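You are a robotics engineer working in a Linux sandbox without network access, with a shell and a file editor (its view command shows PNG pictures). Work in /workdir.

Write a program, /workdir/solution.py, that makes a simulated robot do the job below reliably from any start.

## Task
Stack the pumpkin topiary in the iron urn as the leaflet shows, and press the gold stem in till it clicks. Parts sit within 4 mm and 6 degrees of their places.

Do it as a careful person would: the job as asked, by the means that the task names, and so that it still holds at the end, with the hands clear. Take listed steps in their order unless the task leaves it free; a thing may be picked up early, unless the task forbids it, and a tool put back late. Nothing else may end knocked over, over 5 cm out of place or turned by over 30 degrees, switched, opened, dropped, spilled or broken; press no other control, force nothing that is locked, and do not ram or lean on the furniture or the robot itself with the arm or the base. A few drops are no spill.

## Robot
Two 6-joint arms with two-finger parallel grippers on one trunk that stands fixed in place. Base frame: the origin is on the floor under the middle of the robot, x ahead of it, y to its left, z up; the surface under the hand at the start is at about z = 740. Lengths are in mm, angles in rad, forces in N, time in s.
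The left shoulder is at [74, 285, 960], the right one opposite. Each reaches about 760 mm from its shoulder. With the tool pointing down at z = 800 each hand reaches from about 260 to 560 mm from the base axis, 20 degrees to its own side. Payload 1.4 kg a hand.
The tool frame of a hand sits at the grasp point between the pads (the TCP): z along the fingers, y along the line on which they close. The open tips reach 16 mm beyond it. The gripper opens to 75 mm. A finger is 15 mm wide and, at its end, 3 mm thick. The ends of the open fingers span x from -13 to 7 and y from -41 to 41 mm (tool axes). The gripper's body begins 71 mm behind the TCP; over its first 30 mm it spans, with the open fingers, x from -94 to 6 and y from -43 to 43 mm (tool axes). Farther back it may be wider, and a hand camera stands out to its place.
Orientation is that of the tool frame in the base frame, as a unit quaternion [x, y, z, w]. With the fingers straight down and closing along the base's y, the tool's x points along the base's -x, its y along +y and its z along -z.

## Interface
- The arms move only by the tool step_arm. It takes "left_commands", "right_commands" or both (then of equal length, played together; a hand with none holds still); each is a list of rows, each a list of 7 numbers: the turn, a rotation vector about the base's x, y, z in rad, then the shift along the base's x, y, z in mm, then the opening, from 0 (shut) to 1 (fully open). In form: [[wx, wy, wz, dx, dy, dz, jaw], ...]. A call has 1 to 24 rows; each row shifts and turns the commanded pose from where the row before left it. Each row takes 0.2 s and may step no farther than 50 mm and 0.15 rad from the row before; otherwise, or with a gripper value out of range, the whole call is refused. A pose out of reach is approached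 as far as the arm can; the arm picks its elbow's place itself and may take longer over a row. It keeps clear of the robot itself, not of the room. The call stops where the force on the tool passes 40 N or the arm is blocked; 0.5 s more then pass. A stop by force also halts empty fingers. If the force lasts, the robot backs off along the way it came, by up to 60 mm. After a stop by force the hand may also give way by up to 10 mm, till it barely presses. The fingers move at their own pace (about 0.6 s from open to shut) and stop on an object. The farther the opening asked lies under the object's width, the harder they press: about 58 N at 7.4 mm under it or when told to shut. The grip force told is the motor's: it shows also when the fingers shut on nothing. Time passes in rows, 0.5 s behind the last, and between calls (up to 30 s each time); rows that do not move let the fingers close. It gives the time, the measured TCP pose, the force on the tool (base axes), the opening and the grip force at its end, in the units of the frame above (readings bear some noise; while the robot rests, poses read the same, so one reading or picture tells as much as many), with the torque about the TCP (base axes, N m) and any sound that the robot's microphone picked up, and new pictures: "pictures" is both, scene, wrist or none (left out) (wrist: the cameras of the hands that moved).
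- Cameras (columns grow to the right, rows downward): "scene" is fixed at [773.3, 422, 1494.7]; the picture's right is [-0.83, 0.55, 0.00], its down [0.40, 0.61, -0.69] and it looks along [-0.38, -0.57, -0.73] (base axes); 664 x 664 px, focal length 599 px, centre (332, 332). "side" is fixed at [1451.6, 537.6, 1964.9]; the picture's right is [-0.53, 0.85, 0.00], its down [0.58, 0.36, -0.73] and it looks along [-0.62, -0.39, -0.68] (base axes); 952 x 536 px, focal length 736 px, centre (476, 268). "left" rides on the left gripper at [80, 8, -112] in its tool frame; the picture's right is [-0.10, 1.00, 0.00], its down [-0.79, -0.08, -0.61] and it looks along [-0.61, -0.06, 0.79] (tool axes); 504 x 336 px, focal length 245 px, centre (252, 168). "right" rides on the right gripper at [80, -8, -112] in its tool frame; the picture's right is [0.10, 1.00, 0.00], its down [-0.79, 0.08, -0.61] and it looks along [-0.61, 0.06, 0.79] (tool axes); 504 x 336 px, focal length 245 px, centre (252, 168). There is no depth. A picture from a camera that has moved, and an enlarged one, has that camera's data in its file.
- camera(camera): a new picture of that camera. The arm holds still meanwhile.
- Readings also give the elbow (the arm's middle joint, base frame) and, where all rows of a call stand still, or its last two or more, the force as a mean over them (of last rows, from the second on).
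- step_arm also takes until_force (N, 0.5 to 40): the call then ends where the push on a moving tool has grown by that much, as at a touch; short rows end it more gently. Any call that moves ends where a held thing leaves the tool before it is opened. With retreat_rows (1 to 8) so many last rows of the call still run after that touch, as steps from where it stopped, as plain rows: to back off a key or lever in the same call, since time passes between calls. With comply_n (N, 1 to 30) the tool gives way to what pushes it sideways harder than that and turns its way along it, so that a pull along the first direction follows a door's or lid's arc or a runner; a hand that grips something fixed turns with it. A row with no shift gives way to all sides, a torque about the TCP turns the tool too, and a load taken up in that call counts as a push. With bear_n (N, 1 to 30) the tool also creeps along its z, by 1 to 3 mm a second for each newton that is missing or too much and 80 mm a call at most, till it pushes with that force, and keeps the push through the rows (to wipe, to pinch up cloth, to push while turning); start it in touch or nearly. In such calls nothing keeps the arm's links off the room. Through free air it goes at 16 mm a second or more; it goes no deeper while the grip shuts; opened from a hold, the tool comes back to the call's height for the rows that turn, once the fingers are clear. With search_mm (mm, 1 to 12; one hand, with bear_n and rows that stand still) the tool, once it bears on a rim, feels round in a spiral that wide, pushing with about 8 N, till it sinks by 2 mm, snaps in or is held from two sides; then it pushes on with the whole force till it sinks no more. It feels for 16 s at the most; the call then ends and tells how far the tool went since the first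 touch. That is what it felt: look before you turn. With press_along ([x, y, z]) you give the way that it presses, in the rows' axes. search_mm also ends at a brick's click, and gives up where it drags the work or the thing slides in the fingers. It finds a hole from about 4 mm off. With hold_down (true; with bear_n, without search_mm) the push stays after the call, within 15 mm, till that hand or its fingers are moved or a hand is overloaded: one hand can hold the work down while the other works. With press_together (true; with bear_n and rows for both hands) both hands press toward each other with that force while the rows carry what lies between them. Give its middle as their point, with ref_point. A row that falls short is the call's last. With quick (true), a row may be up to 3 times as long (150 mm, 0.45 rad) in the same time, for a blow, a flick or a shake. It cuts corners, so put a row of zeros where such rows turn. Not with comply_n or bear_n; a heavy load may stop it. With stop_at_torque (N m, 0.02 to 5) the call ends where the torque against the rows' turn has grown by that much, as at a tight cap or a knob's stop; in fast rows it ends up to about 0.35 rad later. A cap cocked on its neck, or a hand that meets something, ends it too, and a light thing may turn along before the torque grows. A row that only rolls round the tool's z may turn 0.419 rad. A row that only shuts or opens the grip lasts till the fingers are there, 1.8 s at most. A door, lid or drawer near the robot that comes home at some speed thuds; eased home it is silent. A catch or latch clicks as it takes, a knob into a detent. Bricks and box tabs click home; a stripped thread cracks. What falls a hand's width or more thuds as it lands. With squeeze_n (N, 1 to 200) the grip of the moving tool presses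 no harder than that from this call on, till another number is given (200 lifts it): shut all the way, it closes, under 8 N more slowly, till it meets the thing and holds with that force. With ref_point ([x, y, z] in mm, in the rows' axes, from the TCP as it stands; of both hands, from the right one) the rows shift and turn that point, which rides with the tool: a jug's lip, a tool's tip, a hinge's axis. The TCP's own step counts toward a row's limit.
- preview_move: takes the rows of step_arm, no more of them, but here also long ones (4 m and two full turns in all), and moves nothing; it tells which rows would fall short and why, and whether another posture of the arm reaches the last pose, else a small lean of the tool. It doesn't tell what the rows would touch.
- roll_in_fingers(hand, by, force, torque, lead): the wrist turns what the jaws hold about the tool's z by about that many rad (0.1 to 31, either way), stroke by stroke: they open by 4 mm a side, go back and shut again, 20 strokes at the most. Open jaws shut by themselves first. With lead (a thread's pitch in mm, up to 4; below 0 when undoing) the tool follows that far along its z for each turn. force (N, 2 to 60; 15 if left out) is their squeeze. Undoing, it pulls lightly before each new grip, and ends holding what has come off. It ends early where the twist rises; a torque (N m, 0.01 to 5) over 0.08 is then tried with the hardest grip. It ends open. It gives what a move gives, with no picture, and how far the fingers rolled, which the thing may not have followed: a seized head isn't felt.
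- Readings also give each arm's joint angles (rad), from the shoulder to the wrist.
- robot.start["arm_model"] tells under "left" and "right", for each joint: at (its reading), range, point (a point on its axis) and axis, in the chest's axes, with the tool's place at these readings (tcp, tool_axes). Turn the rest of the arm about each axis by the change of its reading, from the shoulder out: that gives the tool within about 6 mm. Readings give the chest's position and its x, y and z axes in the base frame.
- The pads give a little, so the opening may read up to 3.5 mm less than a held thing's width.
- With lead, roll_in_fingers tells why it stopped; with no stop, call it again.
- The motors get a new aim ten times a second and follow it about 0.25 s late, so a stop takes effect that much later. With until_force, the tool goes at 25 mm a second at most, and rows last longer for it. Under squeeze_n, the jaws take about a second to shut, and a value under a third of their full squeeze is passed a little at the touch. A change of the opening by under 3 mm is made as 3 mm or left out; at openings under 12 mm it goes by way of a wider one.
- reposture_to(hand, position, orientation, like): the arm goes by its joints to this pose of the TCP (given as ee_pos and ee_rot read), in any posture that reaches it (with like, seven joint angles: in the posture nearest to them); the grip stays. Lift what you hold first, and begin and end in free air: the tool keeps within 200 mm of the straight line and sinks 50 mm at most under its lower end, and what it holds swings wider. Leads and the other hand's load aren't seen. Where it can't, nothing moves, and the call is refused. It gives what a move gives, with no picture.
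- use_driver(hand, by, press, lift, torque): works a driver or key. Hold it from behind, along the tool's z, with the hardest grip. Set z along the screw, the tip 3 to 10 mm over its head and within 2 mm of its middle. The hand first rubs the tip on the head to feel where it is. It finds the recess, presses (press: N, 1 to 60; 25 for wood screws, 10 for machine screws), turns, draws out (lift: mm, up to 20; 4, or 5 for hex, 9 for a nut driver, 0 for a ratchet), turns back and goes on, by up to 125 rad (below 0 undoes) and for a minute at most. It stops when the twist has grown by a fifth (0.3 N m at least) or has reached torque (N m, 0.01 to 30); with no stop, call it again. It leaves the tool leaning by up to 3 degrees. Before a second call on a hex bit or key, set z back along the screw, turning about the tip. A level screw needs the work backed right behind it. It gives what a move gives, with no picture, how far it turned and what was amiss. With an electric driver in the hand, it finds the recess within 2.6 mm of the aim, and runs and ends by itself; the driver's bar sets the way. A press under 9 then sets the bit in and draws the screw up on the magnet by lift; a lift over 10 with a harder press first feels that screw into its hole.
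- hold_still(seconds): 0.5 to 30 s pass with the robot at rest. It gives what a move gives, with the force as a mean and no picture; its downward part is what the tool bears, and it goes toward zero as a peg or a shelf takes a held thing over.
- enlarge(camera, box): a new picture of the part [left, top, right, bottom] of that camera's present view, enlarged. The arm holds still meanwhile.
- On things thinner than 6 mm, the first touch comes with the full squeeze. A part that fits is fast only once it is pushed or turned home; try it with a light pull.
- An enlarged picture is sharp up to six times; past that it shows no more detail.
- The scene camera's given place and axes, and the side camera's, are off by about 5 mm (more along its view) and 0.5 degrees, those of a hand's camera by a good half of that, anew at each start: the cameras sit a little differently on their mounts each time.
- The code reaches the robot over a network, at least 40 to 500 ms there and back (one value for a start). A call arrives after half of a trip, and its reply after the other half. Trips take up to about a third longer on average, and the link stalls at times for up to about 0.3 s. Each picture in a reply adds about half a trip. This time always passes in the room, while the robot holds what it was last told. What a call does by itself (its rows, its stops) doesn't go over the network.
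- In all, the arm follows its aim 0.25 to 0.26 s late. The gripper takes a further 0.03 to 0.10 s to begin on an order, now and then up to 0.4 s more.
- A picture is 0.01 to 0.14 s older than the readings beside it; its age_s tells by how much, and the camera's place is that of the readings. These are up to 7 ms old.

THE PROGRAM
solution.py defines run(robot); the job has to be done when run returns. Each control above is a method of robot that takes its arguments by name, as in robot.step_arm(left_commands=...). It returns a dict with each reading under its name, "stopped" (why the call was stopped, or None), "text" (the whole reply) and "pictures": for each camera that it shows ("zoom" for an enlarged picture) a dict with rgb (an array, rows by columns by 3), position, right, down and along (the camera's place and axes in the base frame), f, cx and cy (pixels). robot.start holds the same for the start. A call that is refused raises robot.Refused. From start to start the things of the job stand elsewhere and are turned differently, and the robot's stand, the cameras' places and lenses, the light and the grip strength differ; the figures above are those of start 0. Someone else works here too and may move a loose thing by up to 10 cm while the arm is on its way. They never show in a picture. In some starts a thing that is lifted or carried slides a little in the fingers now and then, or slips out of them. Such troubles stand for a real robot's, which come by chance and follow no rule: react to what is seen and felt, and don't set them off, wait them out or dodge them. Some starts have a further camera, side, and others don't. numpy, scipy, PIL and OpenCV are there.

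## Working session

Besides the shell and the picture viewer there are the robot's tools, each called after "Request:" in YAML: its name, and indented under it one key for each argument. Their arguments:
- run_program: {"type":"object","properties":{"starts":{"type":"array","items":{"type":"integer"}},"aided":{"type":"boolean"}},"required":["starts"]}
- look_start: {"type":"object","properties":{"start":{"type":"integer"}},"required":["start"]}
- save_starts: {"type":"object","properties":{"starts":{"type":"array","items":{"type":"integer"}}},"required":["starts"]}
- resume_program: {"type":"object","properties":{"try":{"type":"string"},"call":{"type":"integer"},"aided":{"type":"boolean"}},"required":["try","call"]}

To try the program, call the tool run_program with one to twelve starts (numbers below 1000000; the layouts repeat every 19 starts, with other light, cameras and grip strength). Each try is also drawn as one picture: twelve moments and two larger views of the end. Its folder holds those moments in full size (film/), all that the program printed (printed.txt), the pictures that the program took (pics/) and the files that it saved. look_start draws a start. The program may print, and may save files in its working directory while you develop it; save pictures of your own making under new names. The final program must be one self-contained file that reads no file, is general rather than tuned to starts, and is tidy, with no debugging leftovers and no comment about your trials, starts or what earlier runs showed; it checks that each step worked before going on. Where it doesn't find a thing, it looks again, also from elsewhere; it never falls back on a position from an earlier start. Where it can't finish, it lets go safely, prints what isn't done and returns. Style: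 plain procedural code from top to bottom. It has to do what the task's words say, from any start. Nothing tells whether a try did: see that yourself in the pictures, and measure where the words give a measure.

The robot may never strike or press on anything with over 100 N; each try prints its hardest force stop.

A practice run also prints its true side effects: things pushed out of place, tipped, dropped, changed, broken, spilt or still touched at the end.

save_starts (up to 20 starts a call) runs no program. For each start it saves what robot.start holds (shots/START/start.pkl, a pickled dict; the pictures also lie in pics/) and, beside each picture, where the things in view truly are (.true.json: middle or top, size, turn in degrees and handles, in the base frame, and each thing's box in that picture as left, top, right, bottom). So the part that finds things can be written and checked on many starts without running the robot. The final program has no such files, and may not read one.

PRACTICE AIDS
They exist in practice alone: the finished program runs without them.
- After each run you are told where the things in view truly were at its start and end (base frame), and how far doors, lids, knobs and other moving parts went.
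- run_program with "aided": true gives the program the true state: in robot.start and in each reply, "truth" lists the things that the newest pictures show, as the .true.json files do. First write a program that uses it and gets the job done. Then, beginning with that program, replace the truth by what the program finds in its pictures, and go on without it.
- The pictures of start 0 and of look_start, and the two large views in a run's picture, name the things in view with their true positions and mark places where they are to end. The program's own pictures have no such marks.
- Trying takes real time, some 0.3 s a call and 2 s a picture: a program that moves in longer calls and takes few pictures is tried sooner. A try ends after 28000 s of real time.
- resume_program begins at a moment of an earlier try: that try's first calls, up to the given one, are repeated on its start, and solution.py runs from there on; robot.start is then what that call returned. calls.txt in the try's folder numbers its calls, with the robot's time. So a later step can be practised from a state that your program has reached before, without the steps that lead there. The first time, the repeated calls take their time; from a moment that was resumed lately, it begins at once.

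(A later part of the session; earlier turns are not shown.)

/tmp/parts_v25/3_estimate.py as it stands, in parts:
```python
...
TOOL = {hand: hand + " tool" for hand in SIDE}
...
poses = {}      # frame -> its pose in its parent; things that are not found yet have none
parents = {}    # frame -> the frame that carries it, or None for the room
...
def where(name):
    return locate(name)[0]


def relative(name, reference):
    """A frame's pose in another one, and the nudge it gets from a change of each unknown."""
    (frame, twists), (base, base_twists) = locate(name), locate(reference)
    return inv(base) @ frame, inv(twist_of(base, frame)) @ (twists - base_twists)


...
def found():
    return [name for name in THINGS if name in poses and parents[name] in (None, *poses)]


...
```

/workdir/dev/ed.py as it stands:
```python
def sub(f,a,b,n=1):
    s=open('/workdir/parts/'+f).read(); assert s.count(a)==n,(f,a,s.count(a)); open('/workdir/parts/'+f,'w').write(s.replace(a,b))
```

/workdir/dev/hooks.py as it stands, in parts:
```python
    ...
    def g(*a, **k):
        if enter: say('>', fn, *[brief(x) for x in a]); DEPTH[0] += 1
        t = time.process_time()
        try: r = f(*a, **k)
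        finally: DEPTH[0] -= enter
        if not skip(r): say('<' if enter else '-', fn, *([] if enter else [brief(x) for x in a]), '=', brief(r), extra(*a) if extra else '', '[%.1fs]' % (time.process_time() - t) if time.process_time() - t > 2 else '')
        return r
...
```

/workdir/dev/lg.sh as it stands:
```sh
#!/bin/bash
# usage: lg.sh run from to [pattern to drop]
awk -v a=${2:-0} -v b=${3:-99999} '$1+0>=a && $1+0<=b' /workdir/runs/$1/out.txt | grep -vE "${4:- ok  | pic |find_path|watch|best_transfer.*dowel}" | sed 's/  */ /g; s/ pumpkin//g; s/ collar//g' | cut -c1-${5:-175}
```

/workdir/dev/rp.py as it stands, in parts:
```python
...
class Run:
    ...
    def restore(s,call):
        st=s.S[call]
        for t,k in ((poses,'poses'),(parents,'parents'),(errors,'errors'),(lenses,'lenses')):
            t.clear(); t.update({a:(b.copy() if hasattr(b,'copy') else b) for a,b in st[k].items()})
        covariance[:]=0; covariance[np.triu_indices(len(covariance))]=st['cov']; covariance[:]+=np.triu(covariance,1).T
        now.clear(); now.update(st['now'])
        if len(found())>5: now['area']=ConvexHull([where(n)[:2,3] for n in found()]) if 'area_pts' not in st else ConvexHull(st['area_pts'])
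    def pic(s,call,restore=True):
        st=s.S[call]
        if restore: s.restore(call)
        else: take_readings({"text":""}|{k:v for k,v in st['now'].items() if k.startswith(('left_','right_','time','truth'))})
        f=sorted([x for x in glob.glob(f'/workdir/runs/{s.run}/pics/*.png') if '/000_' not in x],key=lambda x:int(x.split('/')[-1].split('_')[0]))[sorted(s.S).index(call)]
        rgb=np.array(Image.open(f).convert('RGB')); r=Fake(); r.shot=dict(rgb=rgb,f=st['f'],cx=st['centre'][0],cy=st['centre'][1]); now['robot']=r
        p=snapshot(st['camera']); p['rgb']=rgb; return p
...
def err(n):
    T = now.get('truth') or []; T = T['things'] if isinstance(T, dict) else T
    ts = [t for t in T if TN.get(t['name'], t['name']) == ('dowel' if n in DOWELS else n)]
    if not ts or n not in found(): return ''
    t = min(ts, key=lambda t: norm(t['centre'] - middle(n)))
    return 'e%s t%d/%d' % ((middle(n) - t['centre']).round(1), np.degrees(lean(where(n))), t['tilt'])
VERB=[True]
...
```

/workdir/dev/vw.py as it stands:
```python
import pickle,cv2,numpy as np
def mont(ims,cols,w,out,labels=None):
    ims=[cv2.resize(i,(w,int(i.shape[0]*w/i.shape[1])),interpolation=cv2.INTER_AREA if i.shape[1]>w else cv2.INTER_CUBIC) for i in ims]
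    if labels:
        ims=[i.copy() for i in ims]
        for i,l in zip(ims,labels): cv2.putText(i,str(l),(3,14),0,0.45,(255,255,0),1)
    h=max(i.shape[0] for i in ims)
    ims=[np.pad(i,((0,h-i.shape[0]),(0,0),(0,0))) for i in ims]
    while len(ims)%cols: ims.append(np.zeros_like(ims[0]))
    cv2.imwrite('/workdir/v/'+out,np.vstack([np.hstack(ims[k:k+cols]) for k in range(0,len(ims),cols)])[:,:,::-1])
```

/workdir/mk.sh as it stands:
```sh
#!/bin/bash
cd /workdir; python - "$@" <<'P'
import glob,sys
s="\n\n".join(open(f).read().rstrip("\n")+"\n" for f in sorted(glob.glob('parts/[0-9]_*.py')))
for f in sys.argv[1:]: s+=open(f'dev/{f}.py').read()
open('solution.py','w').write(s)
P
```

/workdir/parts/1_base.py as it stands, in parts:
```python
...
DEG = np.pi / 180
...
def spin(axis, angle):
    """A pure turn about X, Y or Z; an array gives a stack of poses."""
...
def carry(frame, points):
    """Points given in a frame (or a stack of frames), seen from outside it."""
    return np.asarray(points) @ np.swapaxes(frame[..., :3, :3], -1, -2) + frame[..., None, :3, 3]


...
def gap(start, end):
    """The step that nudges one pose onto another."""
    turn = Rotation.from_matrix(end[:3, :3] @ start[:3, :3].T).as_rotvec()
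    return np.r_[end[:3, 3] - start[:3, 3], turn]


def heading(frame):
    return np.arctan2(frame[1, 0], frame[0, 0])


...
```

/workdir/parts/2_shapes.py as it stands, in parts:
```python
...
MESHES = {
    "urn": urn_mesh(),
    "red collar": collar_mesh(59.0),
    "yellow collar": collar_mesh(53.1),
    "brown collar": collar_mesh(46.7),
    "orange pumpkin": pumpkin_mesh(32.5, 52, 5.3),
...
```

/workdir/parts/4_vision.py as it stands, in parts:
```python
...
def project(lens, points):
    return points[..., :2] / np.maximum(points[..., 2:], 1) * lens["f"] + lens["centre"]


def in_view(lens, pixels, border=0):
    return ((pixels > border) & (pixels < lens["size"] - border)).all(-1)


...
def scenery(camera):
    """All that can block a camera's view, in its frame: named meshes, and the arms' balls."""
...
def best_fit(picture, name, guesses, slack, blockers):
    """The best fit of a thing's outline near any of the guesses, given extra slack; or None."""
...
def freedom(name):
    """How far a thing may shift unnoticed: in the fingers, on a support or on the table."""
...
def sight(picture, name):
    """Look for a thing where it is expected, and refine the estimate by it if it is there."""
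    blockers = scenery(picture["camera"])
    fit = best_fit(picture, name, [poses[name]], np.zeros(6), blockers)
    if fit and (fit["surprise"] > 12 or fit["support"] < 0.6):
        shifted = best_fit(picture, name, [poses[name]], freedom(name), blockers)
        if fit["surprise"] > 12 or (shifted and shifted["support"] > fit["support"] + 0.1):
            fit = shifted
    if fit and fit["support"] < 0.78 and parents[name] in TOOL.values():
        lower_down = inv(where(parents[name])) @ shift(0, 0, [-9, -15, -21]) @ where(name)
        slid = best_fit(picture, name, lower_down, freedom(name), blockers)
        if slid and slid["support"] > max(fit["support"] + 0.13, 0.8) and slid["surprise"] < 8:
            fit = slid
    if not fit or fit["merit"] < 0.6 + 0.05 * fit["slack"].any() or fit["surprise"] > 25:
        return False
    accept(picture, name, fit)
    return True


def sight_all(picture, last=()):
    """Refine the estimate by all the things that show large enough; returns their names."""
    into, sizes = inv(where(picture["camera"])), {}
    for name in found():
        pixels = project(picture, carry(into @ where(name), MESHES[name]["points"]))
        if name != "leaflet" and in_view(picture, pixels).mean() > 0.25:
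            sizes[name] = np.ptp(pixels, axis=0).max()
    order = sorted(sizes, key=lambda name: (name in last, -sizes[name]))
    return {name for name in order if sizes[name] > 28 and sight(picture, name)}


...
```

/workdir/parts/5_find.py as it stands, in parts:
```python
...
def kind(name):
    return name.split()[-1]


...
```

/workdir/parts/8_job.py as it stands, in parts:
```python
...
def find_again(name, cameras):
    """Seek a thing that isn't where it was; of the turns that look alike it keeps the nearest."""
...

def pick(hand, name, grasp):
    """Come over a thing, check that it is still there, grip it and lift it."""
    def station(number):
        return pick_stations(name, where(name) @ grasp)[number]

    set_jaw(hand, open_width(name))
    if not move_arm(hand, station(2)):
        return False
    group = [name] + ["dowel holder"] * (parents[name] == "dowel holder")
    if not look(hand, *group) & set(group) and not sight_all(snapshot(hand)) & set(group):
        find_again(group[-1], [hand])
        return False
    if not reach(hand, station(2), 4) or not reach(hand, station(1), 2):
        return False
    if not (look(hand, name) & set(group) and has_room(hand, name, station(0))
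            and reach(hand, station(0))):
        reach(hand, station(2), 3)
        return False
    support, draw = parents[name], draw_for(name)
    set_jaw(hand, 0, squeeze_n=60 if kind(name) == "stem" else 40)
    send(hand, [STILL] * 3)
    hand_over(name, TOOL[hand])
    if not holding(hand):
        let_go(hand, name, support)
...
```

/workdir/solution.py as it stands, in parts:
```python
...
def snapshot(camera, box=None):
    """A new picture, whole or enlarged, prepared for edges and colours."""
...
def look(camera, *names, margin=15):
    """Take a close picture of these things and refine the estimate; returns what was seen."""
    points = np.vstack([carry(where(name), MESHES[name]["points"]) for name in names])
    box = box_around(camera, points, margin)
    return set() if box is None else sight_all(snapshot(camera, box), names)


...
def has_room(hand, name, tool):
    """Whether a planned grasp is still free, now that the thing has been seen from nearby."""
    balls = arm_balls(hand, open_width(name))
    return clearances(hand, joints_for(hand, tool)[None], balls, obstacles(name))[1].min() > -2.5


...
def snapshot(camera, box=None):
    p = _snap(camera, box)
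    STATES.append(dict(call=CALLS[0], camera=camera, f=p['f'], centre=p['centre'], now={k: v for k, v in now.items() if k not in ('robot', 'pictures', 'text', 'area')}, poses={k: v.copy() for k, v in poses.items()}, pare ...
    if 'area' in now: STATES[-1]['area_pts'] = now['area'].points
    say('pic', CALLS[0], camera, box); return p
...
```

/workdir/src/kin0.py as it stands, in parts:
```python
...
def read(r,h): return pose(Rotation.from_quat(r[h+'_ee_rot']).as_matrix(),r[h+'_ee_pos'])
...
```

```bash
cd /workdir && sed -n 945,1045p runs/033_start97/out.txt | cut -c1-150
```

```text
 581.1    > insert left brown collar 224
 581.1      > line_up left brown collar 224
 581.1        - find_path left [-0.53  0.29  1.31  1.11 -0.05 -0.15] True = ([-0.28  0.75  1.54  0.43 -0.02 -0.09], [-0.42  0.33  1.24  0.85 -0.04  0.
 586.0        - travel left [-0.53  0.29  1.31  1.11 -0.05 -0.15] = True tcp [ 411.3   96.4 1033.3] F [3.6, -1.5, 1.0] open 33.2 
 588.0        - reach left P[ 406.7   97.3 1028.4]/156/142 2 = True miss [ 1.3 -0.4 -0.3  0.  -0.1  0.1] 
 588.0        pic 434 left [131, 41, 358, 193]
 588.0             ok  dowel holder + sup 0.92 col 0.84 sur 2.5 sh 0.52 e[ 2.8  1.2 -0.2] t0/0
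 588.0             ok  white pumpkin  sup 0.69 col 0.99 sur 2.9 sh 0.52 e[ 1.5  0.9 -0. ] t0/0
 588.0             ok  stem rest  sup 0.90 col 0.87 sur 1.2 sh 0.94 e[ 3.3  1.1 -0.1] t0/0
 588.0             ok  gold stem  sup 0.76 col 0.83 sur 1.9 sh 0.45 e[ 4.9 -1.7 -1.6] t104/106
 588.0             ok  brown collar + sup 0.63 col 0.72 sur 0.5 sh 0.90 e[ 2.4  1.1 -0.5] t0/0
 588.0        pic 435 right [192, 56, 294, 124]
 588.0             NO  white pumpkin + sup 0.37 col 0.98 sur 1.7 sh 0.59 e[ 1.4  0.9 -0. ] t0/0
 588.0             ok  brown collar + sup 0.70 col 1.00 sur 3.3 sh 0.77 e[ 1.3  1.7 -0.3] t1/0
 588.0             ok  third dowel  sup 0.99 col 0.47 sur 0.9 sh 0.60 e[1.6 1.5 0.7] t0/0
 588.0        pic 436 scene [311, 109, 422, 220]
 588.0             ok  yellow collar  sup 0.84 col 0.87 sur 3.2 sh 0.34 e[ 2.   1.  -0.6] t0/0
 588.0             ok  dowel holder  sup 0.95 col 0.87 sur 7.1 sh 0.31 e[ 2.5  1.6 -0.2] t0/0
 588.0             ok  white pumpkin  sup 0.73 col 0.88 sur 1.9 sh 0.90 e[ 1.5  1.  -0.1] t0/0
 588.0             NO  brown collar + sup 0.23 col 0.52 sur 3.9 sh 0.74 e[ 1.4  1.8 -0.3] t1/0
 588.0             ok  third dowel + sup 0.65 col 0.60 sur 0.4 sh 0.52 e[1.6 1.4 0.7] t0/0
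 588.0        - cross_check left brown collar third dowel = [2, 2]  
 591.4        - travel left [-0.5   0.32  1.26  1.16 -0.17 -0.36] = True tcp [ 407.6   94.8 1030. ] F [-0.3, 1.0, -0.7] open 33.2 
 592.5        - reach left P[ 407.8   97.3 1028.8]/156/132 2 = True miss [-0.9 -0.3 -0.4  0.  -0.1  0.1] 
 592.5        pic 439 left [131, 39, 360, 191]
 592.5             ok  white pumpkin  sup 0.63 col 0.91 sur 5.0 sh 0.56 e[ 1.5  1.1 -0. ] t0/0
 592.5             ok  dowel holder  sup 0.91 col 0.75 sur 3.0 sh 0.86 e[ 2.5  1.6 -0.2] t0/0
 592.5             ok  gold stem  sup 0.77 col 0.79 sur 1.2 sh 1.00 e[ 4.7 -1.3 -1.6] t104/106
 592.5             NO  brown collar + sup 0.25 col 0.35 sur 0.5 sh 0.90 e[1.1 2.3 0.2] t0/2
 592.5             ok  third dowel + sup 0.45 col 0.44 sur 0.6 sh 0.37 e[1.7 1.6 0.7] t0/0
 592.5        pic 440 right [191, 56, 293, 124]
 592.5             NO  white pumpkin + sup 0.40 col 0.98 sur 1.5 sh 0.59 e[ 1.5  1.1 -0. ] t0/0
 592.5             ok  brown collar + sup 0.48 col 0.29 sur 3.6 sh 0.90 e[2.3 4.  0.6] t0/2
 592.5             ok  third dowel  sup 0.99 col 0.45 sur 0.9 sh 0.60 e[1.7 1.6 0.8] t0/0
 592.5        pic 441 scene [310, 108, 420, 219]
 592.5             ok  yellow collar  sup 0.85 col 0.86 sur 2.1 sh 0.32 e[ 2.1  1.  -0.7] t0/0
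 592.5             ok  dowel holder  sup 0.96 col 0.81 sur 2.6 sh 0.38 e[ 2.4  1.6 -0.2] t0/0
 592.5             ok  white pumpkin  sup 0.74 col 0.87 sur 1.2 sh 0.90 e[ 1.6  1.1 -0. ] t0/0
 592.5             NO  brown collar + sup 0.21 col 0.44 sur 0.4 sh 0.79 e[2.3 4.  0.6] t0/2
 592.5             ok  third dowel + sup 0.72 col 0.65 sur 0.3 sh 0.39 e[1.7 1.6 0.8] t0/0
 592.5        pic 442 side [523, 136, 681, 225]
 592.5             ok  white pumpkin  sup 0.73 col 0.97 sur 1.9 sh 0.65 e[ 1.5  1.1 -0.1] t0/0
 592.5             ok  green pumpkin + sup 0.80 col 0.68 sur 1.9 sh 0.91 e[1.6 1.6 0. ] t0/0
 592.5             ok  stem rest  sup 0.86 col 0.98 sur 10.4 sh 1.00 e[ 2.4  1.2 -0.1] t0/0
 592.5             NO  brown collar + sup 0.17 col 0.35 sur 3.2 sh 0.89 e[2.3 4.  0.6] t0/2
 592.5             ok  third dowel + sup 0.63 col 0.52 sur 2.0 sh 0.57 e[1.7 1.6 0.8] t0/0
 592.5        - cross_check left brown collar third dowel = [1, 4]  
 596.3        - reach left P[ 406.8   95.8 1019.3]/156/130 1 = True miss [ 0.2 -0.4  1.  -0.  -0.4 -0. ] 
 596.3        pic 444 left [142, 49, 355, 191]
 596.3             ok  white pumpkin + sup 0.59 col 0.95 sur 4.0 sh 0.41 e[0.9 0.2 0.2] t0/0
 596.3             ok  dowel holder  sup 0.91 col 0.76 sur 10.3 sh 0.81 e[ 2.2  1.5 -0.2] t0/0
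 596.3             ok  gold stem  sup 0.76 col 0.74 sur 3.0 sh 1.00 e[ 4.2 -1.4 -1.7] t104/106
 596.3             NO  brown collar + sup 0.22 col 0.35 sur 3.2 sh 0.89 e[1.6 2.3 0.6] t0/2
 596.3             NO  third dowel + sup 0.10 col 0.25 sur 0.1 sh 0.17 e[1.7 1.6 0.8] t0/0
 596.3        pic 445 right [199, 56, 291, 118]
 596.3             NO  white pumpkin + sup 0.42 col 0.96 sur 1.4 sh 0.61 e[1.1 0.5 0.2] t0/0
 596.3             ok  brown collar + sup 0.71 col 0.13 sur 6.6 sh 0.77 e[2.4 4.  0.7] t1/2
 596.3             ok  third dowel  sup 0.99 col 0.41 sur 0.9 sh 0.59 e[1.6 1.6 0.9] t0/0
 596.3        pic 446 scene [310, 112, 421, 223]
 596.3             ok  yellow collar  sup 0.84 col 0.85 sur 3.7 sh 0.45 e[ 2.   1.  -0.7] t0/0
 596.3             ok  dowel holder  sup 0.97 col 0.81 sur 1.7 sh 0.39 e[ 2.2  1.6 -0.2] t0/0
 596.3             ok  white pumpkin  sup 0.69 col 0.85 sur 4.7 sh 0.88 e[ 1.4  0.7 -0.3] t0/0
 596.3             NO  brown collar + sup 0.25 col 0.56 sur 3.8 sh 0.81 e[2.5 4.1 0.7] t1/2
 596.3             ok  third dowel  sup 0.61 col 0.53 sur 1.1 sh 0.23 e[1.7 1.6 0.9] t0/0
 596.3        pic 447 side [522, 140, 680, 229]
 596.3             ok  white pumpkin  sup 0.66 col 0.91 sur 2.2 sh 0.68 e[ 1.4  0.9 -0.3] t0/0
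 596.3             ok  green pumpkin  sup 0.80 col 0.67 sur 0.3 sh 0.89 e[1.5 1.6 0. ] t0/0
 596.3             ok  stem rest  sup 0.84 col 0.94 sur 2.9 sh 0.99 e[ 2.3  1.2 -0.1] t0/0
 596.3             NO  brown collar + sup 0.18 col 0.39 sur 4.6 sh 0.90 e[2.5 4.2 0.7] t1/2
 596.3             ok  third dowel + sup 0.56 col 0.45 sur 1.8 sh 0.32 e[1.7 1.6 0.9] t0/0
 596.3        - cross_check left brown collar third dowel = [1, 3]  
 600.7        - reach left P[ 406.1   94.4 1018.9]/156/131 1 = True miss [-0.6 -0.4 -0.2 -0.1  0.4  0.1] 
 600.7        pic 450 left [142, 45, 360, 191]
 600.7             ok  white pumpkin + sup 0.59 col 0.87 sur 1.2 sh 0.48 e[ 1.4  0.9 -0.2] t0/0
 600.7             ok  dowel holder  sup 0.92 col 0.76 sur 2.9 sh 0.82 e[ 2.2  1.7 -0.2] t0/0
 600.7             ok  gold stem  sup 0.79 col 0.80 sur 1.8 sh 1.00 e[ 4.1 -1.4 -1.7] t104/106
 600.7             NO  brown collar + sup 0.27 col 0.37 sur 2.1 sh 0.91 e[3.4 5.2 1. ] t0/2
 600.7             NO  third dowel + sup 0.27 col 0.33 sur 0.1 sh 0.24 e[1.7 1.7 0.9] t0/0
 600.7        pic 451 right [198, 56, 291, 119]
 600.7             NO  white pumpkin + sup 0.41 col 0.97 sur 1.5 sh 0.59 e[ 1.4  0.9 -0.3] t0/0
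 600.7             ok  brown collar + sup 0.69 col 1.00 sur 3.5 sh 0.74 e[3.9 5.3 0.6] t0/2
 600.7             ok  third dowel  sup 0.99 col 0.42 sur 1.0 sh 0.61 e[1.7 1.7 0.9] t0/0
 600.7        pic 452 scene [309, 112, 420, 223]
 600.7             ok  yellow collar  sup 0.86 col 0.87 sur 3.4 sh 0.44 e[ 2.   1.  -0.7] t0/0
 600.7             ok  dowel holder  sup 0.97 col 0.78 sur 1.6 sh 0.44 e[ 2.2  1.7 -0.2] t0/0
 600.7             ok  white pumpkin  sup 0.71 col 0.84 sur 1.3 sh 0.91 e[ 1.5  0.9 -0.3] t0/0
 600.7             NO  brown collar + sup 0.26 col 0.39 sur 7.9 sh 0.75 e[3.9 5.3 0.6] t0/2
 600.7             ok  third dowel + sup 0.54 col 0.47 sur 1.1 sh 0.37 e[1.7 1.7 0.9] t0/0
 600.7        pic 453 side [522, 140, 681, 229]
 600.7             ok  white pumpkin  sup 0.66 col 0.94 sur 1.3 sh 0.70 e[ 1.5  1.  -0.3] t0/0
 600.7             ok  green pumpkin  sup 0.81 col 0.67 sur 0.1 sh 0.90 e[1.5 1.7 0. ] t0/0
 600.7             ok  stem rest  sup 0.84 col 0.94 sur 1.1 sh 1.00 e[ 2.3  1.2 -0.1] t0/0
 600.7             NO  brown collar + sup 0.23 col 0.30 sur 1.5 sh 0.85 e[3.8 5.3 0.6] t0/2
 600.7             ok  third dowel + sup 0.48 col 0.50 sur 1.8 sh 0.32 e[1.7 1.7 0.9] t0/0
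 600.7        - cross_check left brown collar third dowel = [1, 3]  
 600.7      < line_up = P[408.6  95.8 964.2]/0/25  [5.1s]
 606.7      - reach left P[ 405.4   95.2 1017.7]/155/118 0.60 = True miss [-0.2 -0.  -0.   0.  -0.2  0. ] 
 606.7      > lower left brown collar P[408.6  95.8 964.2]/0/25 28.50
 607.8         step [-0.2 -0.1 -1.9  0.  -0.2  0. ] F [1.0, -0.2, 0.1]  off [-0.   0.2 30.2  0.   0.2 -0.2]
 608.9         step [-0.1 -0.2 -1.9 -0.  -0.2  0.2] F [0.8, -0.3, 1.1]  off [ 1.3 -0.7 28.8 -0.2 -0.3 -0. ]
 610.0         step [-1.2  0.6 -1.9  0.2  0.3  0. ] F [1.4, 0.1, 2.8]  off [ 0.7 -0.6 28.7 -0.4 -0.6 -0.1]
```

```bash
cd /workdir && nproc && cat > dev/edge.py <<'E'
import os; os.environ['OMP_NUM_THREADS']=os.environ['OPENBLAS_NUM_THREADS']='1'
import sys
exec(open('/workdir/dev/rp.py').read()); VERB[0]=None
run=sys.argv[1]; R=Run(run); _s=sight
def sight(p,n):
    if kind(n)!='collar': return _s(p,n)
    e=relative(n,p['camera'])[0]; el=np.degrees(np.arcsin(-e[:3,2]@e[:3,3]/norm(e[:3,3])))
    b=where(n); r=_s(p,n); g=gap(b,where(n))
    print(run,c,p['camera'],n[:3],'H' if parents[n] in TOOL.values() else 'S' if parents[n] else 'T','%.1f'%el,int(r),'%.2f %.2f'%(norm(g[:3]),np.degrees(g[5])))
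    return r
for c in sorted(R.S):
    if 'area_pts' not in R.S[c]: continue
    sight_all(R.pic(c))
E
ls runs | grep -E '^(020|033)' | xargs -P 8 -I{} sh -c 'python dev/edge.py {} > /tmp/edge_{}.txt 2>&1'; cat /tmp/edge_0*.txt | python -c "
import sys,numpy as np
L=[l.split() for l in sys.stdin if len(l.split())==9]
for w in 'HS':
  for lo,hi in ((-90,-10),(-10,5),(5,10),(10,15),(15,20),(20,25),(25,30),(30,40),(40,90)):
    A=np.array([[float(x) for x in l[6:]] for l in L if l[4]==w and lo<=float(l[5])<hi])
    if len(A):
        ok=A[A[:,0]>0]
        print(w,lo,hi,len(A),'acc %.2f'%A[:,0].mean(), *(('shift',np.percentile(ok[:,1],[50,90,100]).round(1),'yaw',np.percentile(abs(ok[:,2]),[50,90,100]).round(1)) if len(ok) else ()))
"
```

```text
2
H -10 5 52 acc 0.94 shift [0.6 1.7 2.5] yaw [ 0.2  5.4 14.5]
H 5 10 27 acc 1.00 shift [0.3 1.  1.5] yaw [0.1 0.3 0.9]
H 10 15 33 acc 1.00 shift [0.3 1.2 2.9] yaw [0.2 1.1 4.9]
H 15 20 57 acc 1.00 shift [0.4 1.  3.2] yaw [0.1 1.1 6.3]
H 20 25 25 acc 1.00 shift [0.3 1.1 2.1] yaw [0.2 0.4 0.7]
H 25 30 9 acc 1.00 shift [0.1 1.1 1.6] yaw [0.1 1.6 3.3]
H 30 40 185 acc 0.73 shift [0.2 0.9 2. ] yaw [0.1 0.5 2.1]
H 40 90 67 acc 0.96 shift [0.3 0.8 1.8] yaw [0.  0.1 1.5]
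S -90 -10 15 acc 1.00 shift [0.4 1.1 1.6] yaw [0.2 1.2 1.3]
S -10 5 90 acc 0.93 shift [0.3 1.1 1.6] yaw [0.1 1.2 6. ]
S 5 10 137 acc 0.96 shift [0.1 0.7 2.6] yaw [0.1 0.6 6.8]
S 10 15 115 acc 0.97 shift [0.2 0.6 1.4] yaw [0.  0.2 1. ]
S 15 20 129 acc 0.98 shift [0.2 0.8 1.7] yaw [0.  0.2 1.4]
S 20 25 179 acc 0.93 shift [0.2 1.  1.7] yaw [0.  0.3 1.1]
S 25 30 126 acc 1.00 shift [0.2 1.2 2.5] yaw [0.1 0.4 2. ]
S 30 40 236 acc 0.89 shift [0.3 1.3 2.1] yaw [0.1 0.6 4.3]
S 40 90 552 acc 0.68 shift [0.3 1.  2.1] yaw [0.1 0.5 3.7]
```

```bash
cd /workdir && python - <<'E'
exec(open('dev/ed.py').read())
sub('4_vision.py','''    """Refine the estimate by all the things that show large enough; returns their names."""
    into, sizes = inv(where(picture["camera"])), {}
    for name in found():
        pixels = project(picture, carry(into @ where(name), MESHES[name]["points"]))
        if name != "leaflet" and in_view(picture, pixels).mean() > 0.25:
''','''    """Refine the estimate by all the things that show well enough; returns their names."""
    into, sizes = inv(where(picture["camera"])), {}
    for name in found():
        seen = into @ where(name)
        pixels = project(picture, carry(seen, MESHES[name]["points"]))
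        edge_on = kind(name) == "collar" and abs(seen[:3, Z] @ seen[:3, 3]) < 0.14 * seen[Z, 3]
        if name != "leaflet" and not edge_on and in_view(picture, pixels).mean() > 0.25:
''')
E
cat > /tmp/t.py <<'E'
exec(open('/workdir/dev/rp.py').read()); VERB[0]='brown collar'
R=Run('033_start97'); R.restore(434)
for c in (434,435,436):
    p=R.pic(c,False); print(c,p['camera'],sight_all(p,['brown collar']),err('brown collar'),np.degrees(heading(where('brown collar'))))
print('from wrong state')
R.restore(439)
for c in (439,441,442):
    p=R.pic(c); n='brown collar'; b=scenery(p['camera'])
    for d in (-24,-12,0,12,24):
        print(d,end=''); best_fit(p,n,[poses[n]@spin(Z,d*DEG)],freedom(n),b)
E
python /tmp/t.py
```

```text
     fit brown collar tight sup 0.63 col 0.72 sur 0.5 sh 0.90
     fit brown collar slack sup 0.62 col 0.72 sur 11.3 sh 0.90
434 left {'gold stem', 'white pumpkin', 'brown collar', 'dowel holder', 'stem rest'} e[ 2.4  1.1 -0.5] t0/0 25.337329153037892
435 right {'third dowel'} e[ 2.4  1.1 -0.5] t0/0 25.337733550742193
     fit brown collar tight sup 0.70 col 0.71 sur 4.0 sh 0.76
     fit brown collar slack sup 0.48 col 0.62 sur 7.7 sh 0.79
436 scene {'white pumpkin', 'brown collar', 'yellow collar', 'dowel holder', 'third dowel'} e[ 1.8  1.7 -0.4] t0/0 25.22515269639834
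from wrong state
-24     fit brown collar slack sup 0.21 col 0.35 sur 0.1 sh 0.92
-12     fit brown collar slack sup 0.62 col 0.72 sur 0.5 sh 0.90
0     fit brown collar slack sup 0.26 col 0.35 sur 0.2 sh 0.89
12     fit brown collar slack sup 0.35 col 0.33 sur 0.8 sh 0.85
24     fit brown collar slack sup 0.27 col 0.33 sur 0.6 sh 0.89
-24     fit brown collar slack sup 0.24 col 0.41 sur 3.3 sh 0.79
-12     fit brown collar slack sup 0.71 col 0.68 sur 2.2 sh 0.75
0     fit brown collar slack sup 0.21 col 0.45 sur 0.4 sh 0.79
12     fit brown collar slack sup 0.30 col 0.36 sur 0.9 sh 0.76
24     fit brown collar slack sup 0.31 col 0.36 sur 2.2 sh 0.74
-24     fit brown collar slack sup 0.22 col 0.34 sur 1.9 sh 0.96
-12     fit brown collar slack sup 0.58 col 0.66 sur 1.3 sh 0.90
0     fit brown collar slack sup 0.16 col 0.36 sur 0.2 sh 0.84
12     fit brown collar slack sup 0.23 col 0.36 sur 0.6 sh 0.83
24     fit brown collar slack sup 0.22 col 0.31 sur 0.9 sh 0.91
```

```bash
cd /workdir && python - <<'E'
exec(open('dev/ed.py').read())
sub('4_vision.py','''            fit = slid
''','''            fit = slid
    if fit and fit["support"] < 0.45 and kind(name) == "collar":
        turns = poses[name] @ spin(Z, np.array([-24, -12, 12, 24]) * DEG)
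        turned = best_fit(picture, name, turns, freedom(name), blockers)
        if turned and turned["support"] > max(fit["support"] + 0.25, 0.55):
            fit = turned
''')
E
cat > /tmp/t.py <<'E'
exec(open('/workdir/dev/rp.py').read()); VERB[0]='brown collar'
R=Run('033_start97'); R.restore(439)
for c in (439,440,441):
    p=R.pic(c,False); print(c,p['camera'],sight_all(p,['brown collar']),err('brown collar'),np.degrees(heading(where('brown collar'))))
E
python /tmp/t.py; dev/lg.sh 033_start95 20 62 " ok  | pic |find_path|watch" 150;  dev/lg.sh 033_start95 305 332 " ok  | pic |find_path|watch" 150
```

```text
     fit brown collar tight sup 0.26 col 0.35 sur 0.6 sh 0.90
     fit brown collar slack sup 0.24 col 0.35 sur 0.1 sh 0.90
     fit brown collar slack sup 0.18 col 0.45 sur 2.6 sh 0.94
     fit brown collar slack sup 0.62 col 0.72 sur 0.6 sh 0.90
439 left {'gold stem', 'brown collar', 'third dowel', 'dowel holder', 'white pumpkin'} e[ 2.2  1.2 -0.2] t2/2 13.430730062743221
440 right {'third dowel'} e[ 2.2  1.2 -0.2] t2/2 13.430481095274741
     fit brown collar tight sup 0.72 col 0.68 sur 5.8 sh 0.75
     fit brown collar slack sup 0.71 col 0.70 sur 14.2 sh 0.74
441 scene {'yellow collar', 'brown collar', 'third dowel', 'dowel holder', 'white pumpkin'} e[1.4 2.1 0.3] t2/2 13.296535338224071
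 20.9 - travel left [ 0.43 -0.13 2.14 1.03 -0.6 -1.56] = True tcp [311.1 353.5 938.2] F [-0.6, -0.7, -1.2] open 75.0 
 24.6 - travel left [-0.32 -0.15 2.15 0.68 -0.74 -0.68] = True tcp [309.1 131.4 968.6] F [1.6, 0.4, 0.6] open 75.0 
 26.9 - travel right [-0.35 0.25 1.75 1.22 0.56 1.5 ] = True tcp [ 360.6 -351.2 933.2] F [-0.4, 0.4, -0.1] open 75.0 
 29.4 - travel right [-0.41 -0.07 1.94 1.46 0.75 1.54] = True tcp [ 279.3 -304.9 988.6] F [0.9, -1.5, 0.8] open 75.0 
 29.4 > search_around (red, yellow, orange, urn, white, green, brown, dowel holder, stem rest) 1
 29.4 < search_around = () 
 29.4 > search_around (red, yellow, orange, urn, white, green, brown, dowel holder) 4
 29.4 < search_around = () 
 29.4 - seek scene gold stem resting_poses = True 
 29.4 > search_around () 4
 29.4 < search_around = () 
 29.4 < survey = () [5.5s]
 29.4 - best_transfer gold stem (arr(2, 4, 4), [0. 0.]) 10.90 = (0.86, right, P[ 6.2 8.5 15.8]/105/54, None) 
 29.4 - best_transfer gold stem (arr(2, 4, 4), [0. 0.]) 10.90 = (1.29, right, P[ 6. 8.2 16.7]/110/54, None) 
 29.4 > add_part middle dowel 79.50
 29.4 - best_transfer middle dowel (arr(18, 4, 4), arr(18,)) 18.30 = (0.46, right, P[ 0.6 -1.1 40.4]/175/117, None) 
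 29.4 > pick right middle dowel P[ 0.6 -1.1 40.4]/175/117
 33.2 - set_jaw right 27.80 = None tcp [ 278.5 -305.1 989.1] F [0.1, 0.5, -0.1] open 27.8 
 38.1 - travel right [ 0.46 0.03 2.43 0.73 0.03 -0.6 ] = True tcp [ 199.4 -189.3 836. ] F [0.1, -0.1, 0.8] open 27.8 
 39.5 - reach right P[ 198.1 -190.9 834.3]/175/170 4 = True miss [ 0.5 0.6 2.1 0.2 -0.1 -0. ] 
 41.0 - reach right P[ 196.2 -190.5 806.4]/175/170 2 = True miss [-0.7 0.6 -1.5 0. 0.2 -0.1] 
 43.6 - reach right P[ 198.1 -190.8 834.3]/175/170 3 = True miss [-2.6 -0.4 -1.3 -0.1 0.3 0.1] 
 43.6 < pick = False 
 48.3 - travel right [-0.5 0.21 1.92 1.5 0.83 1.23] = True tcp [ 275.6 -306.1 958.3] F [0.0, 0.8, -0.1] open 27.8 
 48.3 - best_transfer middle dowel (arr(18, 4, 4), arr(18,)) 18.30 = (0.83, right, P[ 0.4 -0.4 40.5]/180/135, None) 
 48.3 > pick right middle dowel P[ 0.4 -0.4 40.5]/180/135
 48.3 - set_jaw right 27.80 = None tcp [ 275.6 -306.1 958.3] F [0.0, 0.8, -0.1] open 27.8 
 53.4 - travel right [ 0.58 -0.04 2.47 0.69 -0.02 -0.4 ] = True tcp [ 196.7 -189.3 836.8] F [1.5, -0.3, 0.3] open 27.8 
 53.4 - reach right P[ 195.5 -190. 834.5]/180/-172 4 = True miss [-0.6 -1.5 -2.9 -0.1 0.2 0.3] 
 55.4 - reach right P[ 195.6 -190.1 806.5]/180/-172 2 = True miss [ 0.5 0.2 0.5 -0.2 0.5 -0. ] 
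 58.1 - reach right P[ 195.5 -190. 834.5]/180/-172 3 = True miss [-0.3 -0.2 -0. -0.1 0.1 -0.2] 
 58.1 < pick = False 
 305.0 step [-0. 0. -5.1 -0.1 0.1 0. ] F [0.3, 0.1, -0.8] off [ 0. -0.3 5. -0. -0. 0.3]
 306.0 step [-0.1 0.2 -4.8 0. 0. -0.2] F [0.3, 0.3, 0.3] off [ 0. -0.7 -0.3 -0. -0. 0.3]
 306.0 < lower = None off [ 0. -0.7 -0.3 -0. -0. 0.3] 
 306.0 > centre right orange P[337.5 -89. 852.3]/0/60
 307.9 - reach right P[334.1 -90.1 883.2]/148/-165 0.60 = True miss [-0.2 0.3 0.8 -0. -0. 0.1] 
 307.9 < centre = None 
 309.4 - set_jaw right 75.00 = None tcp [335.7 -89.4 882.6] F [0.2, 0.6, 0.0] open 74.8 
 311.8 - reach right P[317.6 -94.6 948. ]/148/-165 3 = True miss [-0.1 1.9 1.5 0. -0.1 -0.1] 
 311.8 < insert = True [2.1s]
 311.8 - cross_check right orange = [2] 
 317.6 - travel right [-0.55 -0.2 2.15 1.47 0.97 1.54] = True tcp [ 249.1 -280.5 993. ] F [0.7, 1.1, -0.3] open 74.8 
 317.6 - misfit orange 112 = 0.17 P[ 0.3 0.1 111.4]/0/37 e[-7.5 1.7 -0.3] t0/0 
 317.6 < add_part = True [3.2s]
 317.6 > add_part second dowel 145.50
 317.6 - best_transfer second dowel (arr(18, 4, 4), arr(18,)) 18.50 = (0.73, right, P[ 0.6 -1.1 40.4]/175/117, None) 
 317.6 > pick right second dowel P[ 0.6 -1.1 40.4]/175/117
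 320.7 - set_jaw right 27.80 = None tcp [ 249.4 -280.7 993.4] F [0.9, 0.0, 0.5] open 27.8 
 326.2 - travel right [ 0.29 -0.05 2.51 0.74 0.01 -0.43] = True tcp [ 195.6 -234. 836.7] F [1.1, -0.7, 0.9] open 27.8 
 326.2 NO second dowel + sup 0.17 col 0.98 sur 15.7 sh 0.39 e[-9.2 3.4 0.5] t0/0
 326.2 - reach right P[ 195. -234.7 834.3]/175/170 4 = True miss [-0.8 -0.3 -2.2 -0.1 0.2 0.1] 
 328.2 - reach right P[ 193. -234.6 806.4]/175/170 2 = True miss [ 0.2 -0.1 0.5 0.1 0.2 -0. ] 
 330.9 - reach right P[ 195. -234.7 834.3]/175/170 3 = True miss [-1.6 0. -0.2 0.1 -0.2 -0. ] 
 330.9 < pick = False 
```

```bash
cd /workdir && dev/lg.sh 033_start102 805 930 " ok  | pic |find_path|watch|travel" 150 | cut -c1-140 | head -90
```

```text
 806.5 - set_jaw left 64.80 = None tcp [ 464.9 94.7 1006.4] F [-0.8, -0.2, -0.3] open 64.4 
 810.1 - reach left P[ 456.8 109.1 1065.4]/149/121 3 = True miss [-0.7 -0.6 -0. 0.2 -0.2 0.1] 
 810.1 < insert = True [2.3s]
 810.1 - cross_check left green = [2] 
 815.4 - misfit green 238 = 0.65 P[ 1.1 -2.1 236.9]/0/-108 e[-2.5 5.6 -0.8] t0/0 
 815.4 < add_part = True [3.6s]
 815.4 > add_part gold stem 278
 815.4 - best_transfer gold stem (arr(2, 4, 4), [0. 0.]) 10.90 = (1.70, right, P[ 6.1 11.9 14.2]/95/63, None) 
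 815.4 > pick right gold stem P[ 6.1 11.9 14.2]/95/63
 817.2 - set_jaw right 25.00 = None tcp [ 369.3 -153.1 1071.7] F [0.2, -0.6, -0.8] open 24.7 
 824.8 - reach right P[558.8 -73.8 798.4]/158/106 4 = False miss [ 0.6 3.9 -3.8 -0.2 5.3 1. ] 
 824.8 < pick = False 
 834.1 - best_transfer gold stem (arr(2, 4, 4), [0. 0.]) 10.90 = (2.43, right, P[ 4.1 12.6 15.3]/100/72, None) 
 834.1 > pick right gold stem P[ 4.1 12.6 15.3]/100/72
 834.1 - set_jaw right 25.00 = None tcp [ 276. -142.6 1045.7] F [0.8, 0.5, 1.2] open 24.7 
 845.2 - reach right P[557.7 -76.3 797.8]/151/108 4 = True miss [ 1. -0.1 -0.8 -0.2 0.1 0.1] 
 846.9 - reach right P[557.7 -76.3 777.8]/151/108 2 = True miss [ 0.8 0.6 0.1 0. -0.5 0.2] 
 853.5 - reach right P[557.8 -76.2 757.9]/152/107 = True miss [-0.6 -0.2 -1.2 -0.4 0.1 -0. ] 
 855.4 - set_jaw right 0 = None tcp [559.6 -75.9 759.5] F [-2.1, 0.5, 2.0] open 10.8 
 860.3 - reach right P[559.6 -75.9 799.5]/152/108 3 = True miss [0. 1.4 1.9 0.8 0. 0.1] 
 860.3 < pick = True 
 860.3 > insert right gold stem 278
 860.3 > line_up right gold stem 278
 871.2 - reach right P[ 455.8 83.8 1058.3]/100/-137 2 = True miss [-0.1 1.2 -0.5 0.3 -0.2 -0.2] 
 871.2 - cross_check right gold stem green = [2, 2] 
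 874.4 - reach right P[ 455.3 83.5 1057.7]/98/-96 2 = True miss [ 0.2 -0.3 -2.3 -0.3 0.3 -0.4] 
 874.4 NO white + sup 0.25 col 0.97 sur 0.7 sh 0.18 e[-3.3 5.5 -1.3] t0/0
 874.4 - cross_check right gold stem green = [2, 2] 
 878.4 - reach right P[ 455.1 83.9 1048.7]/98/-98 1 = True miss [ 0.1 -0.7 1. -0.1 -0. 0.1] 
 878.4 NO white + sup 0.34 col 0.96 sur 5.0 sh 0.17 e[-3.3 5.5 -1.3] t0/0
 878.4 - cross_check right gold stem green = [2, 2] 
 878.4 < line_up = P[ 466.5 93.5 1018.2]/0/150 
 881.2 - reach right P[ 454.8 84. 1047.2]/98/-98 0.60 = True miss [ 0. 0.2 0.4 -0.1 0. -0.2] 
 881.2 > lower right gold stem P[ 466.5 93.5 1018.2]/0/150 10.90
 882.5 step [-0. 0.2 -1.9 -0.1 0. -0.2] F [0.2, 0.8, 0.2] off [-0. -0.6 12.4 -0. -0. -0.2]
 883.7 step [ 0.1 0.6 -1.9 0. 0. 0.2] F [-0.1, 0.1, 0.7] off [ 0. 0.2 11.7 0.1 -0.1 -0.3]
 885.0 step [ 0.1 -0.2 -1.9 -0.1 0.1 0.3] F [0.5, -0.7, 0.2] off [-0.6 0.5 10. 0.1 0.1 0.1]
 886.2 step [ 0.5 -0.4 -1.9 -0.1 -0.1 -0.1] F [-0.5, -0.3, 0.1] off [-0.5 0.6 9.8 0.2 -0.1 0.1]
 887.5 step [ 0.5 -0.5 -1.9 -0.2 0.1 -0.1] F [0.9, 1.3, 0.0] off [ 0.4 0.4 10.1 0.4 -0.2 0.1]
 888.8 step [-0.4 -0.3 -1.8 -0.4 0.2 -0.1] F [-0.1, 0.0, 0.2] off [ 0.1 0.6 9.7 0.6 -0.4 -0. ]
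 890.1 step [ 0. -0.5 -1.7 -0.6 0.4 0. ] F [-0.1, 0.1, 1.2] off [ 0.3 0.6 9.6 0.3 -0.2 -0.1]
 891.5 step [-0.2 -0.5 -1.8 -0.3 0.2 0.1] F [-1.5, -0.2, 1.5] off [ 0.2 1.1 9.4 0.2 -0.2 0.1]
 892.7 step [-0.2 -1. -1.9 -0.2 0.2 -0.1] F [-0.8, 0.6, 1.6] off [ 0.7 0.7 9.4 0.1 -0.1 -0.1]
 894.0 step [-0.7 -0.7 -1.9 -0.1 0.1 0.1] F [0.7, -0.3, 1.0] off [ 0.6 0.7 9.5 0. -0.1 -0. ]
 895.3 step [-0.6 -0.7 -1.9 -0. 0.1 0. ] F [0.2, 0.4, 2.4] off [ 0.6 0.7 9.4 0.3 -0.4 0.1]
 896.6 step [-0.6 -0.6 -1.8 -0.3 0.3 -0.1] F [0.1, 0.4, 2.6] off [ 0.9 0.5 9.2 0.6 -0.4 0.2]
 897.9 < lower = None off [ 0.7 0.8 9.4 0.6 -0.5 -0.2] 
 897.9 > press right gold stem P[ 466.5 93.5 1018.2]/0/150
 897.9 < press = None off [ 0.7 0.8 9.4 0.6 -0.5 -0.2] 
 900.6 - reach right P[ 455.4 84.7 1055.5]/97/-96 3 = True miss [-0.8 1.4 -0.5 0.2 -0.1 0.2] 
 900.6 > line_up right gold stem 278
 900.6 - reach right P[ 454.8 84. 1057.7]/98/-98 2 = True miss [-1.3 0.7 1.7 -0.4 0.4 0.4] 
 900.6 NO white + sup 0.38 col 0.93 sur 4.1 sh 0.17 e[-3.1 5.3 -1.3] t0/0
 900.6 - cross_check right gold stem green = [2, 2] 
 905.8 - reach right P[ 456.1 83. 1048.6]/97/-96 1 = True miss [ 0.1 0.1 -0.3 0.1 0.1 -0. ] 
 905.8 NO white + sup 0.24 col 0.94 sur 4.0 sh 0.18 e[-3. 5.2 -1.3] t0/0
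 905.8 - cross_check right gold stem green = [2, 2] 
 905.8 < line_up = P[ 467.5 92.7 1018.2]/0/150 
 910.8 - reach right P[ 455.8 83.1 1047. ]/97/-98 0.60 = True miss [-0.3 0.1 0.2 -0.2 0.1 0. ] 
 910.8 > lower right gold stem P[ 467.5 92.7 1018.2]/0/150 10.90
 912.1 step [-0.3 0.1 -1.9 -0.2 0.1 0. ] F [-0.2, 0.1, -1.1] off [-0.6 0.5 13.4 0.3 -0.1 0.1]
 913.4 step [ 0.6 -0.4 -1.8 -0.3 0.1 -0.1] F [0.0, -0.4, -0.5] off [ 0.4 -0.6 12.7 0.2 -0.1 -0.3]
 914.6 step [-0.3 0.6 -1.9 -0.2 0.1 0.3] F [-1.1, -0.8, 1.0] off [-0.4 0.3 9.6 -0.2 0.3 -0.2]
 915.9 step [ 0.4 -0.3 -2. 0.2 -0.3 0.2] F [0.6, 0.2, 0.8] off [ 0.6 0.1 10.1 0.2 -0.3 0.2]
 917.2 step [-0.6 -0. -1.8 -0.2 0.3 -0.1] F [0.6, 0.1, 0.9] off [ 0.1 0.7 7.8 0. -0.1 0.1]
 918.5 step [-0.1 -0.4 -5. -0. 0. -0. ] F [-0.1, -0.2, 0.1] off [ 0.4 0.4 3.1 0. -0.1 0.1]
 919.8 step [-0.3 -0.2 -2.8 -0. 0. -0. ] F [0.0, 0.2, 0.2] off [ 0.2 -0.3 1.4 0. 0. 0. ]
 921.0 step [-0.1 0.2 -1.4 -0. -0. -0. ] F [-0.8, 0.1, -0.2] off [ 1.1 -0.3 1.1 0.3 -0.1 -0. ]
 922.4 step [-0.7 0.2 -1.4 -0.2 0. 0. ] F [0.4, 0.6, 1.7] off [ 0.5 0.5 0.9 0.2 -0.1 0. ]
 922.4 < lower = None off [ 0.5 0.5 0.9 0.2 -0.1 0. ] 
 922.4 > press right gold stem P[ 467.5 92.7 1018.2]/0/150
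 922.4 !! 586 None ['heard: snap']
 927.6 step [ 0. 0. 0. -0. -0. -0.] F [-1.3, -1.9, -1.2] off [ 1.9 0.4 -0.3 0.1 -0.4 -0.2]
 927.6 < press = None off [ 1.9 0.4 -0.3 0.1 -0.4 -0.2] 
 927.6 > centre_top right P[ 467.5 92.7 1018.2]/0/150
 927.6 NO white + sup 0.34 col 0.89 sur 3.3 sh 0.18 e[-2.9 4.4 -1.3] t0/0
 927.6 - cross_check right gold stem green = [2, 2] 
 927.6 - misfit gold stem 278 = 0.86 P[ -1.6 -2.9 277.1]/2/2 e[-1.8 4.5 -1.3] t2/2 
 927.6 > centre right gold stem P[ 469.6 92.9 1018.2]/0/152
```

```bash
cd /workdir && dev/lg.sh 033_start95 38 75 "find_path|watch|travel" 130 | head -60; sed -n '/926.6\|927.6/,$p' runs/033_start102/out.txt | grep -E "misfit|centre" | cut -c1-150
```

```text
 38.1 pic 33 right [98, 0, 391, 195]
 38.1 ok third dowel + sup 0.60 col 0.99 sur 1.0 sh 0.65 e[-8. 4.1 0.5] t0/0
 38.1 ok dowel holder + sup 0.95 col 0.89 sur 6.0 sh 0.32 e[-7.8 4.5 -0.2] t0/0
 38.1 ok middle dowel + sup 0.94 col 0.96 sur 0.8 sh 0.55 e[-8. 4.7 0.5] t0/0
 39.5 - reach right P[ 198.1 -190.9 834.3]/175/170 4 = True miss [ 0.5 0.6 2.1 0.2 -0.1 -0. ] 
 41.0 - reach right P[ 196.2 -190.5 806.4]/175/170 2 = True miss [-0.7 0.6 -1.5 0. 0.2 -0.1] 
 41.0 pic 36 right [182, 79, 328, 176]
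 41.0 ok third dowel + sup 0.94 col 0.94 sur 0.1 sh 0.36 e[-7.8 3.9 0.5] t0/0
 43.6 - reach right P[ 198.1 -190.8 834.3]/175/170 3 = True miss [-2.6 -0.4 -1.3 -0.1 0.3 0.1] 
 43.6 < pick = False 
 48.3 - best_transfer middle dowel (arr(18, 4, 4), arr(18,)) 18.30 = (0.83, right, P[ 0.4 -0.4 40.5]/180/135, None) 
 48.3 > pick right middle dowel P[ 0.4 -0.4 40.5]/180/135
 48.3 - set_jaw right 27.80 = None tcp [ 275.6 -306.1 958.3] F [0.0, 0.8, -0.1] open 27.8 
 53.4 pic 41 right [65, 0, 416, 234]
 53.4 ok gold stem sup 0.72 col 0.74 sur 2.1 sh 1.00 e[-7.9 4. 0.6] t98/106
 53.4 ok dowel holder sup 0.92 col 0.95 sur 2.1 sh 0.18 e[-7.6 4.7 -0.2] t0/0
 53.4 - reach right P[ 195.5 -190. 834.5]/180/-172 4 = True miss [-0.6 -1.5 -2.9 -0.1 0.2 0.3] 
 55.4 - reach right P[ 195.6 -190.1 806.5]/180/-172 2 = True miss [ 0.5 0.2 0.5 -0.2 0.5 -0. ] 
 55.4 pic 43 right [180, 78, 328, 176]
 58.1 - reach right P[ 195.5 -190. 834.5]/180/-172 3 = True miss [-0.3 -0.2 -0. -0.1 0.1 -0.2] 
 58.1 < pick = False 
 64.7 - best_transfer middle dowel (arr(18, 4, 4), arr(18,)) 18.30 = (0.96, right, P[-0. -2.7 40.1]/165/90, None) 
 64.7 > pick right middle dowel P[-0. -2.7 40.1]/165/90
 64.7 - set_jaw right 27.80 = None tcp [ 254.6 -293.1 992.9] F [0.6, 0.1, -0.3] open 27.8 
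 72.9 pic 50 right [132, 33, 370, 192]
 72.9 ok third dowel + sup 0.61 col 0.99 sur 1.6 sh 0.63 e[-7.8 4.1 0.5] t0/0
 72.9 ok second dowel + sup 0.52 col 0.99 sur 0.4 sh 0.35 e[-8.4 4.7 0.5] t0/0
 72.9 ok dowel holder + sup 0.90 col 1.00 sur 24.0 sh 0.69 e[-7.1 4.8 -0.2] t0/0
 72.9 ok middle dowel + sup 0.56 col 0.92 sur 0.9 sh 0.60 e[-7.4 4.9 0.5] t0/0
 72.9 - reach right P[ 202.5 -195.1 833.3]/166/144 4 = True miss [-1.3 -0.2 -2.3 -0.9 -0.2 -0.3] 
 74.9 - reach right P[ 197.6 -191.6 806.1]/166/144 2 = True miss [-0.6 0. 0.4 0.1 -0.1 0.2] 
 74.9 pic 52 right [181, 88, 326, 184]
 74.9 ok dowel holder sup 0.84 col 0.70 sur 1.6 sh 0.34 e[-7.1 4.9 -0.2] t0/0
 74.9 ok middle dowel + sup 0.91 col 0.96 sur 1.8 sh 0.66 e[-7.3 5.1 0.5] t0/0
 927.6      > centre_top right P[ 467.5   92.7 1018.2]/0/150
 927.6        - misfit gold stem 278 = 0.86 P[ -1.6  -2.9 277.1]/2/2 e[-1.8  4.5 -1.3] t2/2 
 927.6        > centre right gold stem P[ 469.6   92.9 1018.2]/0/152
 935.9        < centre = None  
 935.9        - misfit gold stem 278 = 0.43 P[  0.6  -0.3 279.6]/1/4 e[-1.3  3.5 -0.9] t0/1 
 935.9        > centre right gold stem P[ 466.4   91.5 1018.2]/0/154
 942.9        < centre = None  
 942.9      < centre_top = None  
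 952.5  - misfit red collar 98 = 0.18 P[-0.3  0.2 97.4]/0/-180 e[-3.7  5.4 -0.4] t0/0 
 952.5  - misfit orange pumpkin 112 = 0.36 P[ -0.9  -1.  111.4]/0/-72 e[-3.7  5.1 -0.4] t0/0 
 952.5  - misfit yellow collar 164 = 0.25 P[  0.2   0.1 163. ]/0/-121 e[-3.   4.6 -0.8] t0/0 
 952.5  - misfit white pumpkin 178 = 0.32 P[ -0.7  -0.2 176.9]/0/-101 e[-3.1  4.5 -0.9] t0/0 
 952.5  - misfit brown collar 224 = 0.32 P[  0.5  -0.2 222.8]/0/-120 e[-3.   4.9 -1. ] t0/0 
 952.5  - misfit green pumpkin 238 = 0.39 P[  1.1  -0.1 236.9]/1/-88 e[-3.7  5.3 -0.9] t0/0 
 952.5  - misfit gold stem 278 = 0.31 P[  1.1  -0.4 277.5]/0/22 e[-3.4  4.6  0. ] t0/0 
```

```bash
cd /workdir && python - <<'E'
exec(open('dev/ed.py').read())
sub('8_job.py','''    group = [name] + ["dowel holder"] * (parents[name] == "dowel holder")
    if not look(hand, *group) & set(group) and not sight_all(snapshot(hand)) & set(group):
        find_again(group[-1], [hand])
        return False
''','''    # A dowel in the holder may be hidden by the fingers; then the holder tells where it is.
    loose = "dowel holder" if parents[name] == "dowel holder" else name
    if not still_there(hand, loose, name, loose):
        find_again(loose, [hand])
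        return False
''')
sub('8_job.py','''    if not (look(hand, name) & set(group) and has_room(hand, name, station(0))
''','''    if not (still_there(hand, loose, name) and has_room(hand, name, station(0))
''')
sub('8_job.py','''def pick(hand, name, grasp):
''','''def still_there(hand, loose, *aims):
    """Whether a close or else a whole picture shows a loose thing, or what stands in it."""
    group = {name for name in found() if loose in (name, parents[name])}
    return bool(look(hand, *aims) & group or sight_all(snapshot(hand)) & group)


def pick(hand, name, grasp):
''')
E
awk 'length>100' parts/*.py; ./mk.sh hooks; python -c "import ast;ast.parse(open('solution.py').read())"
```

```text
(no output)
```

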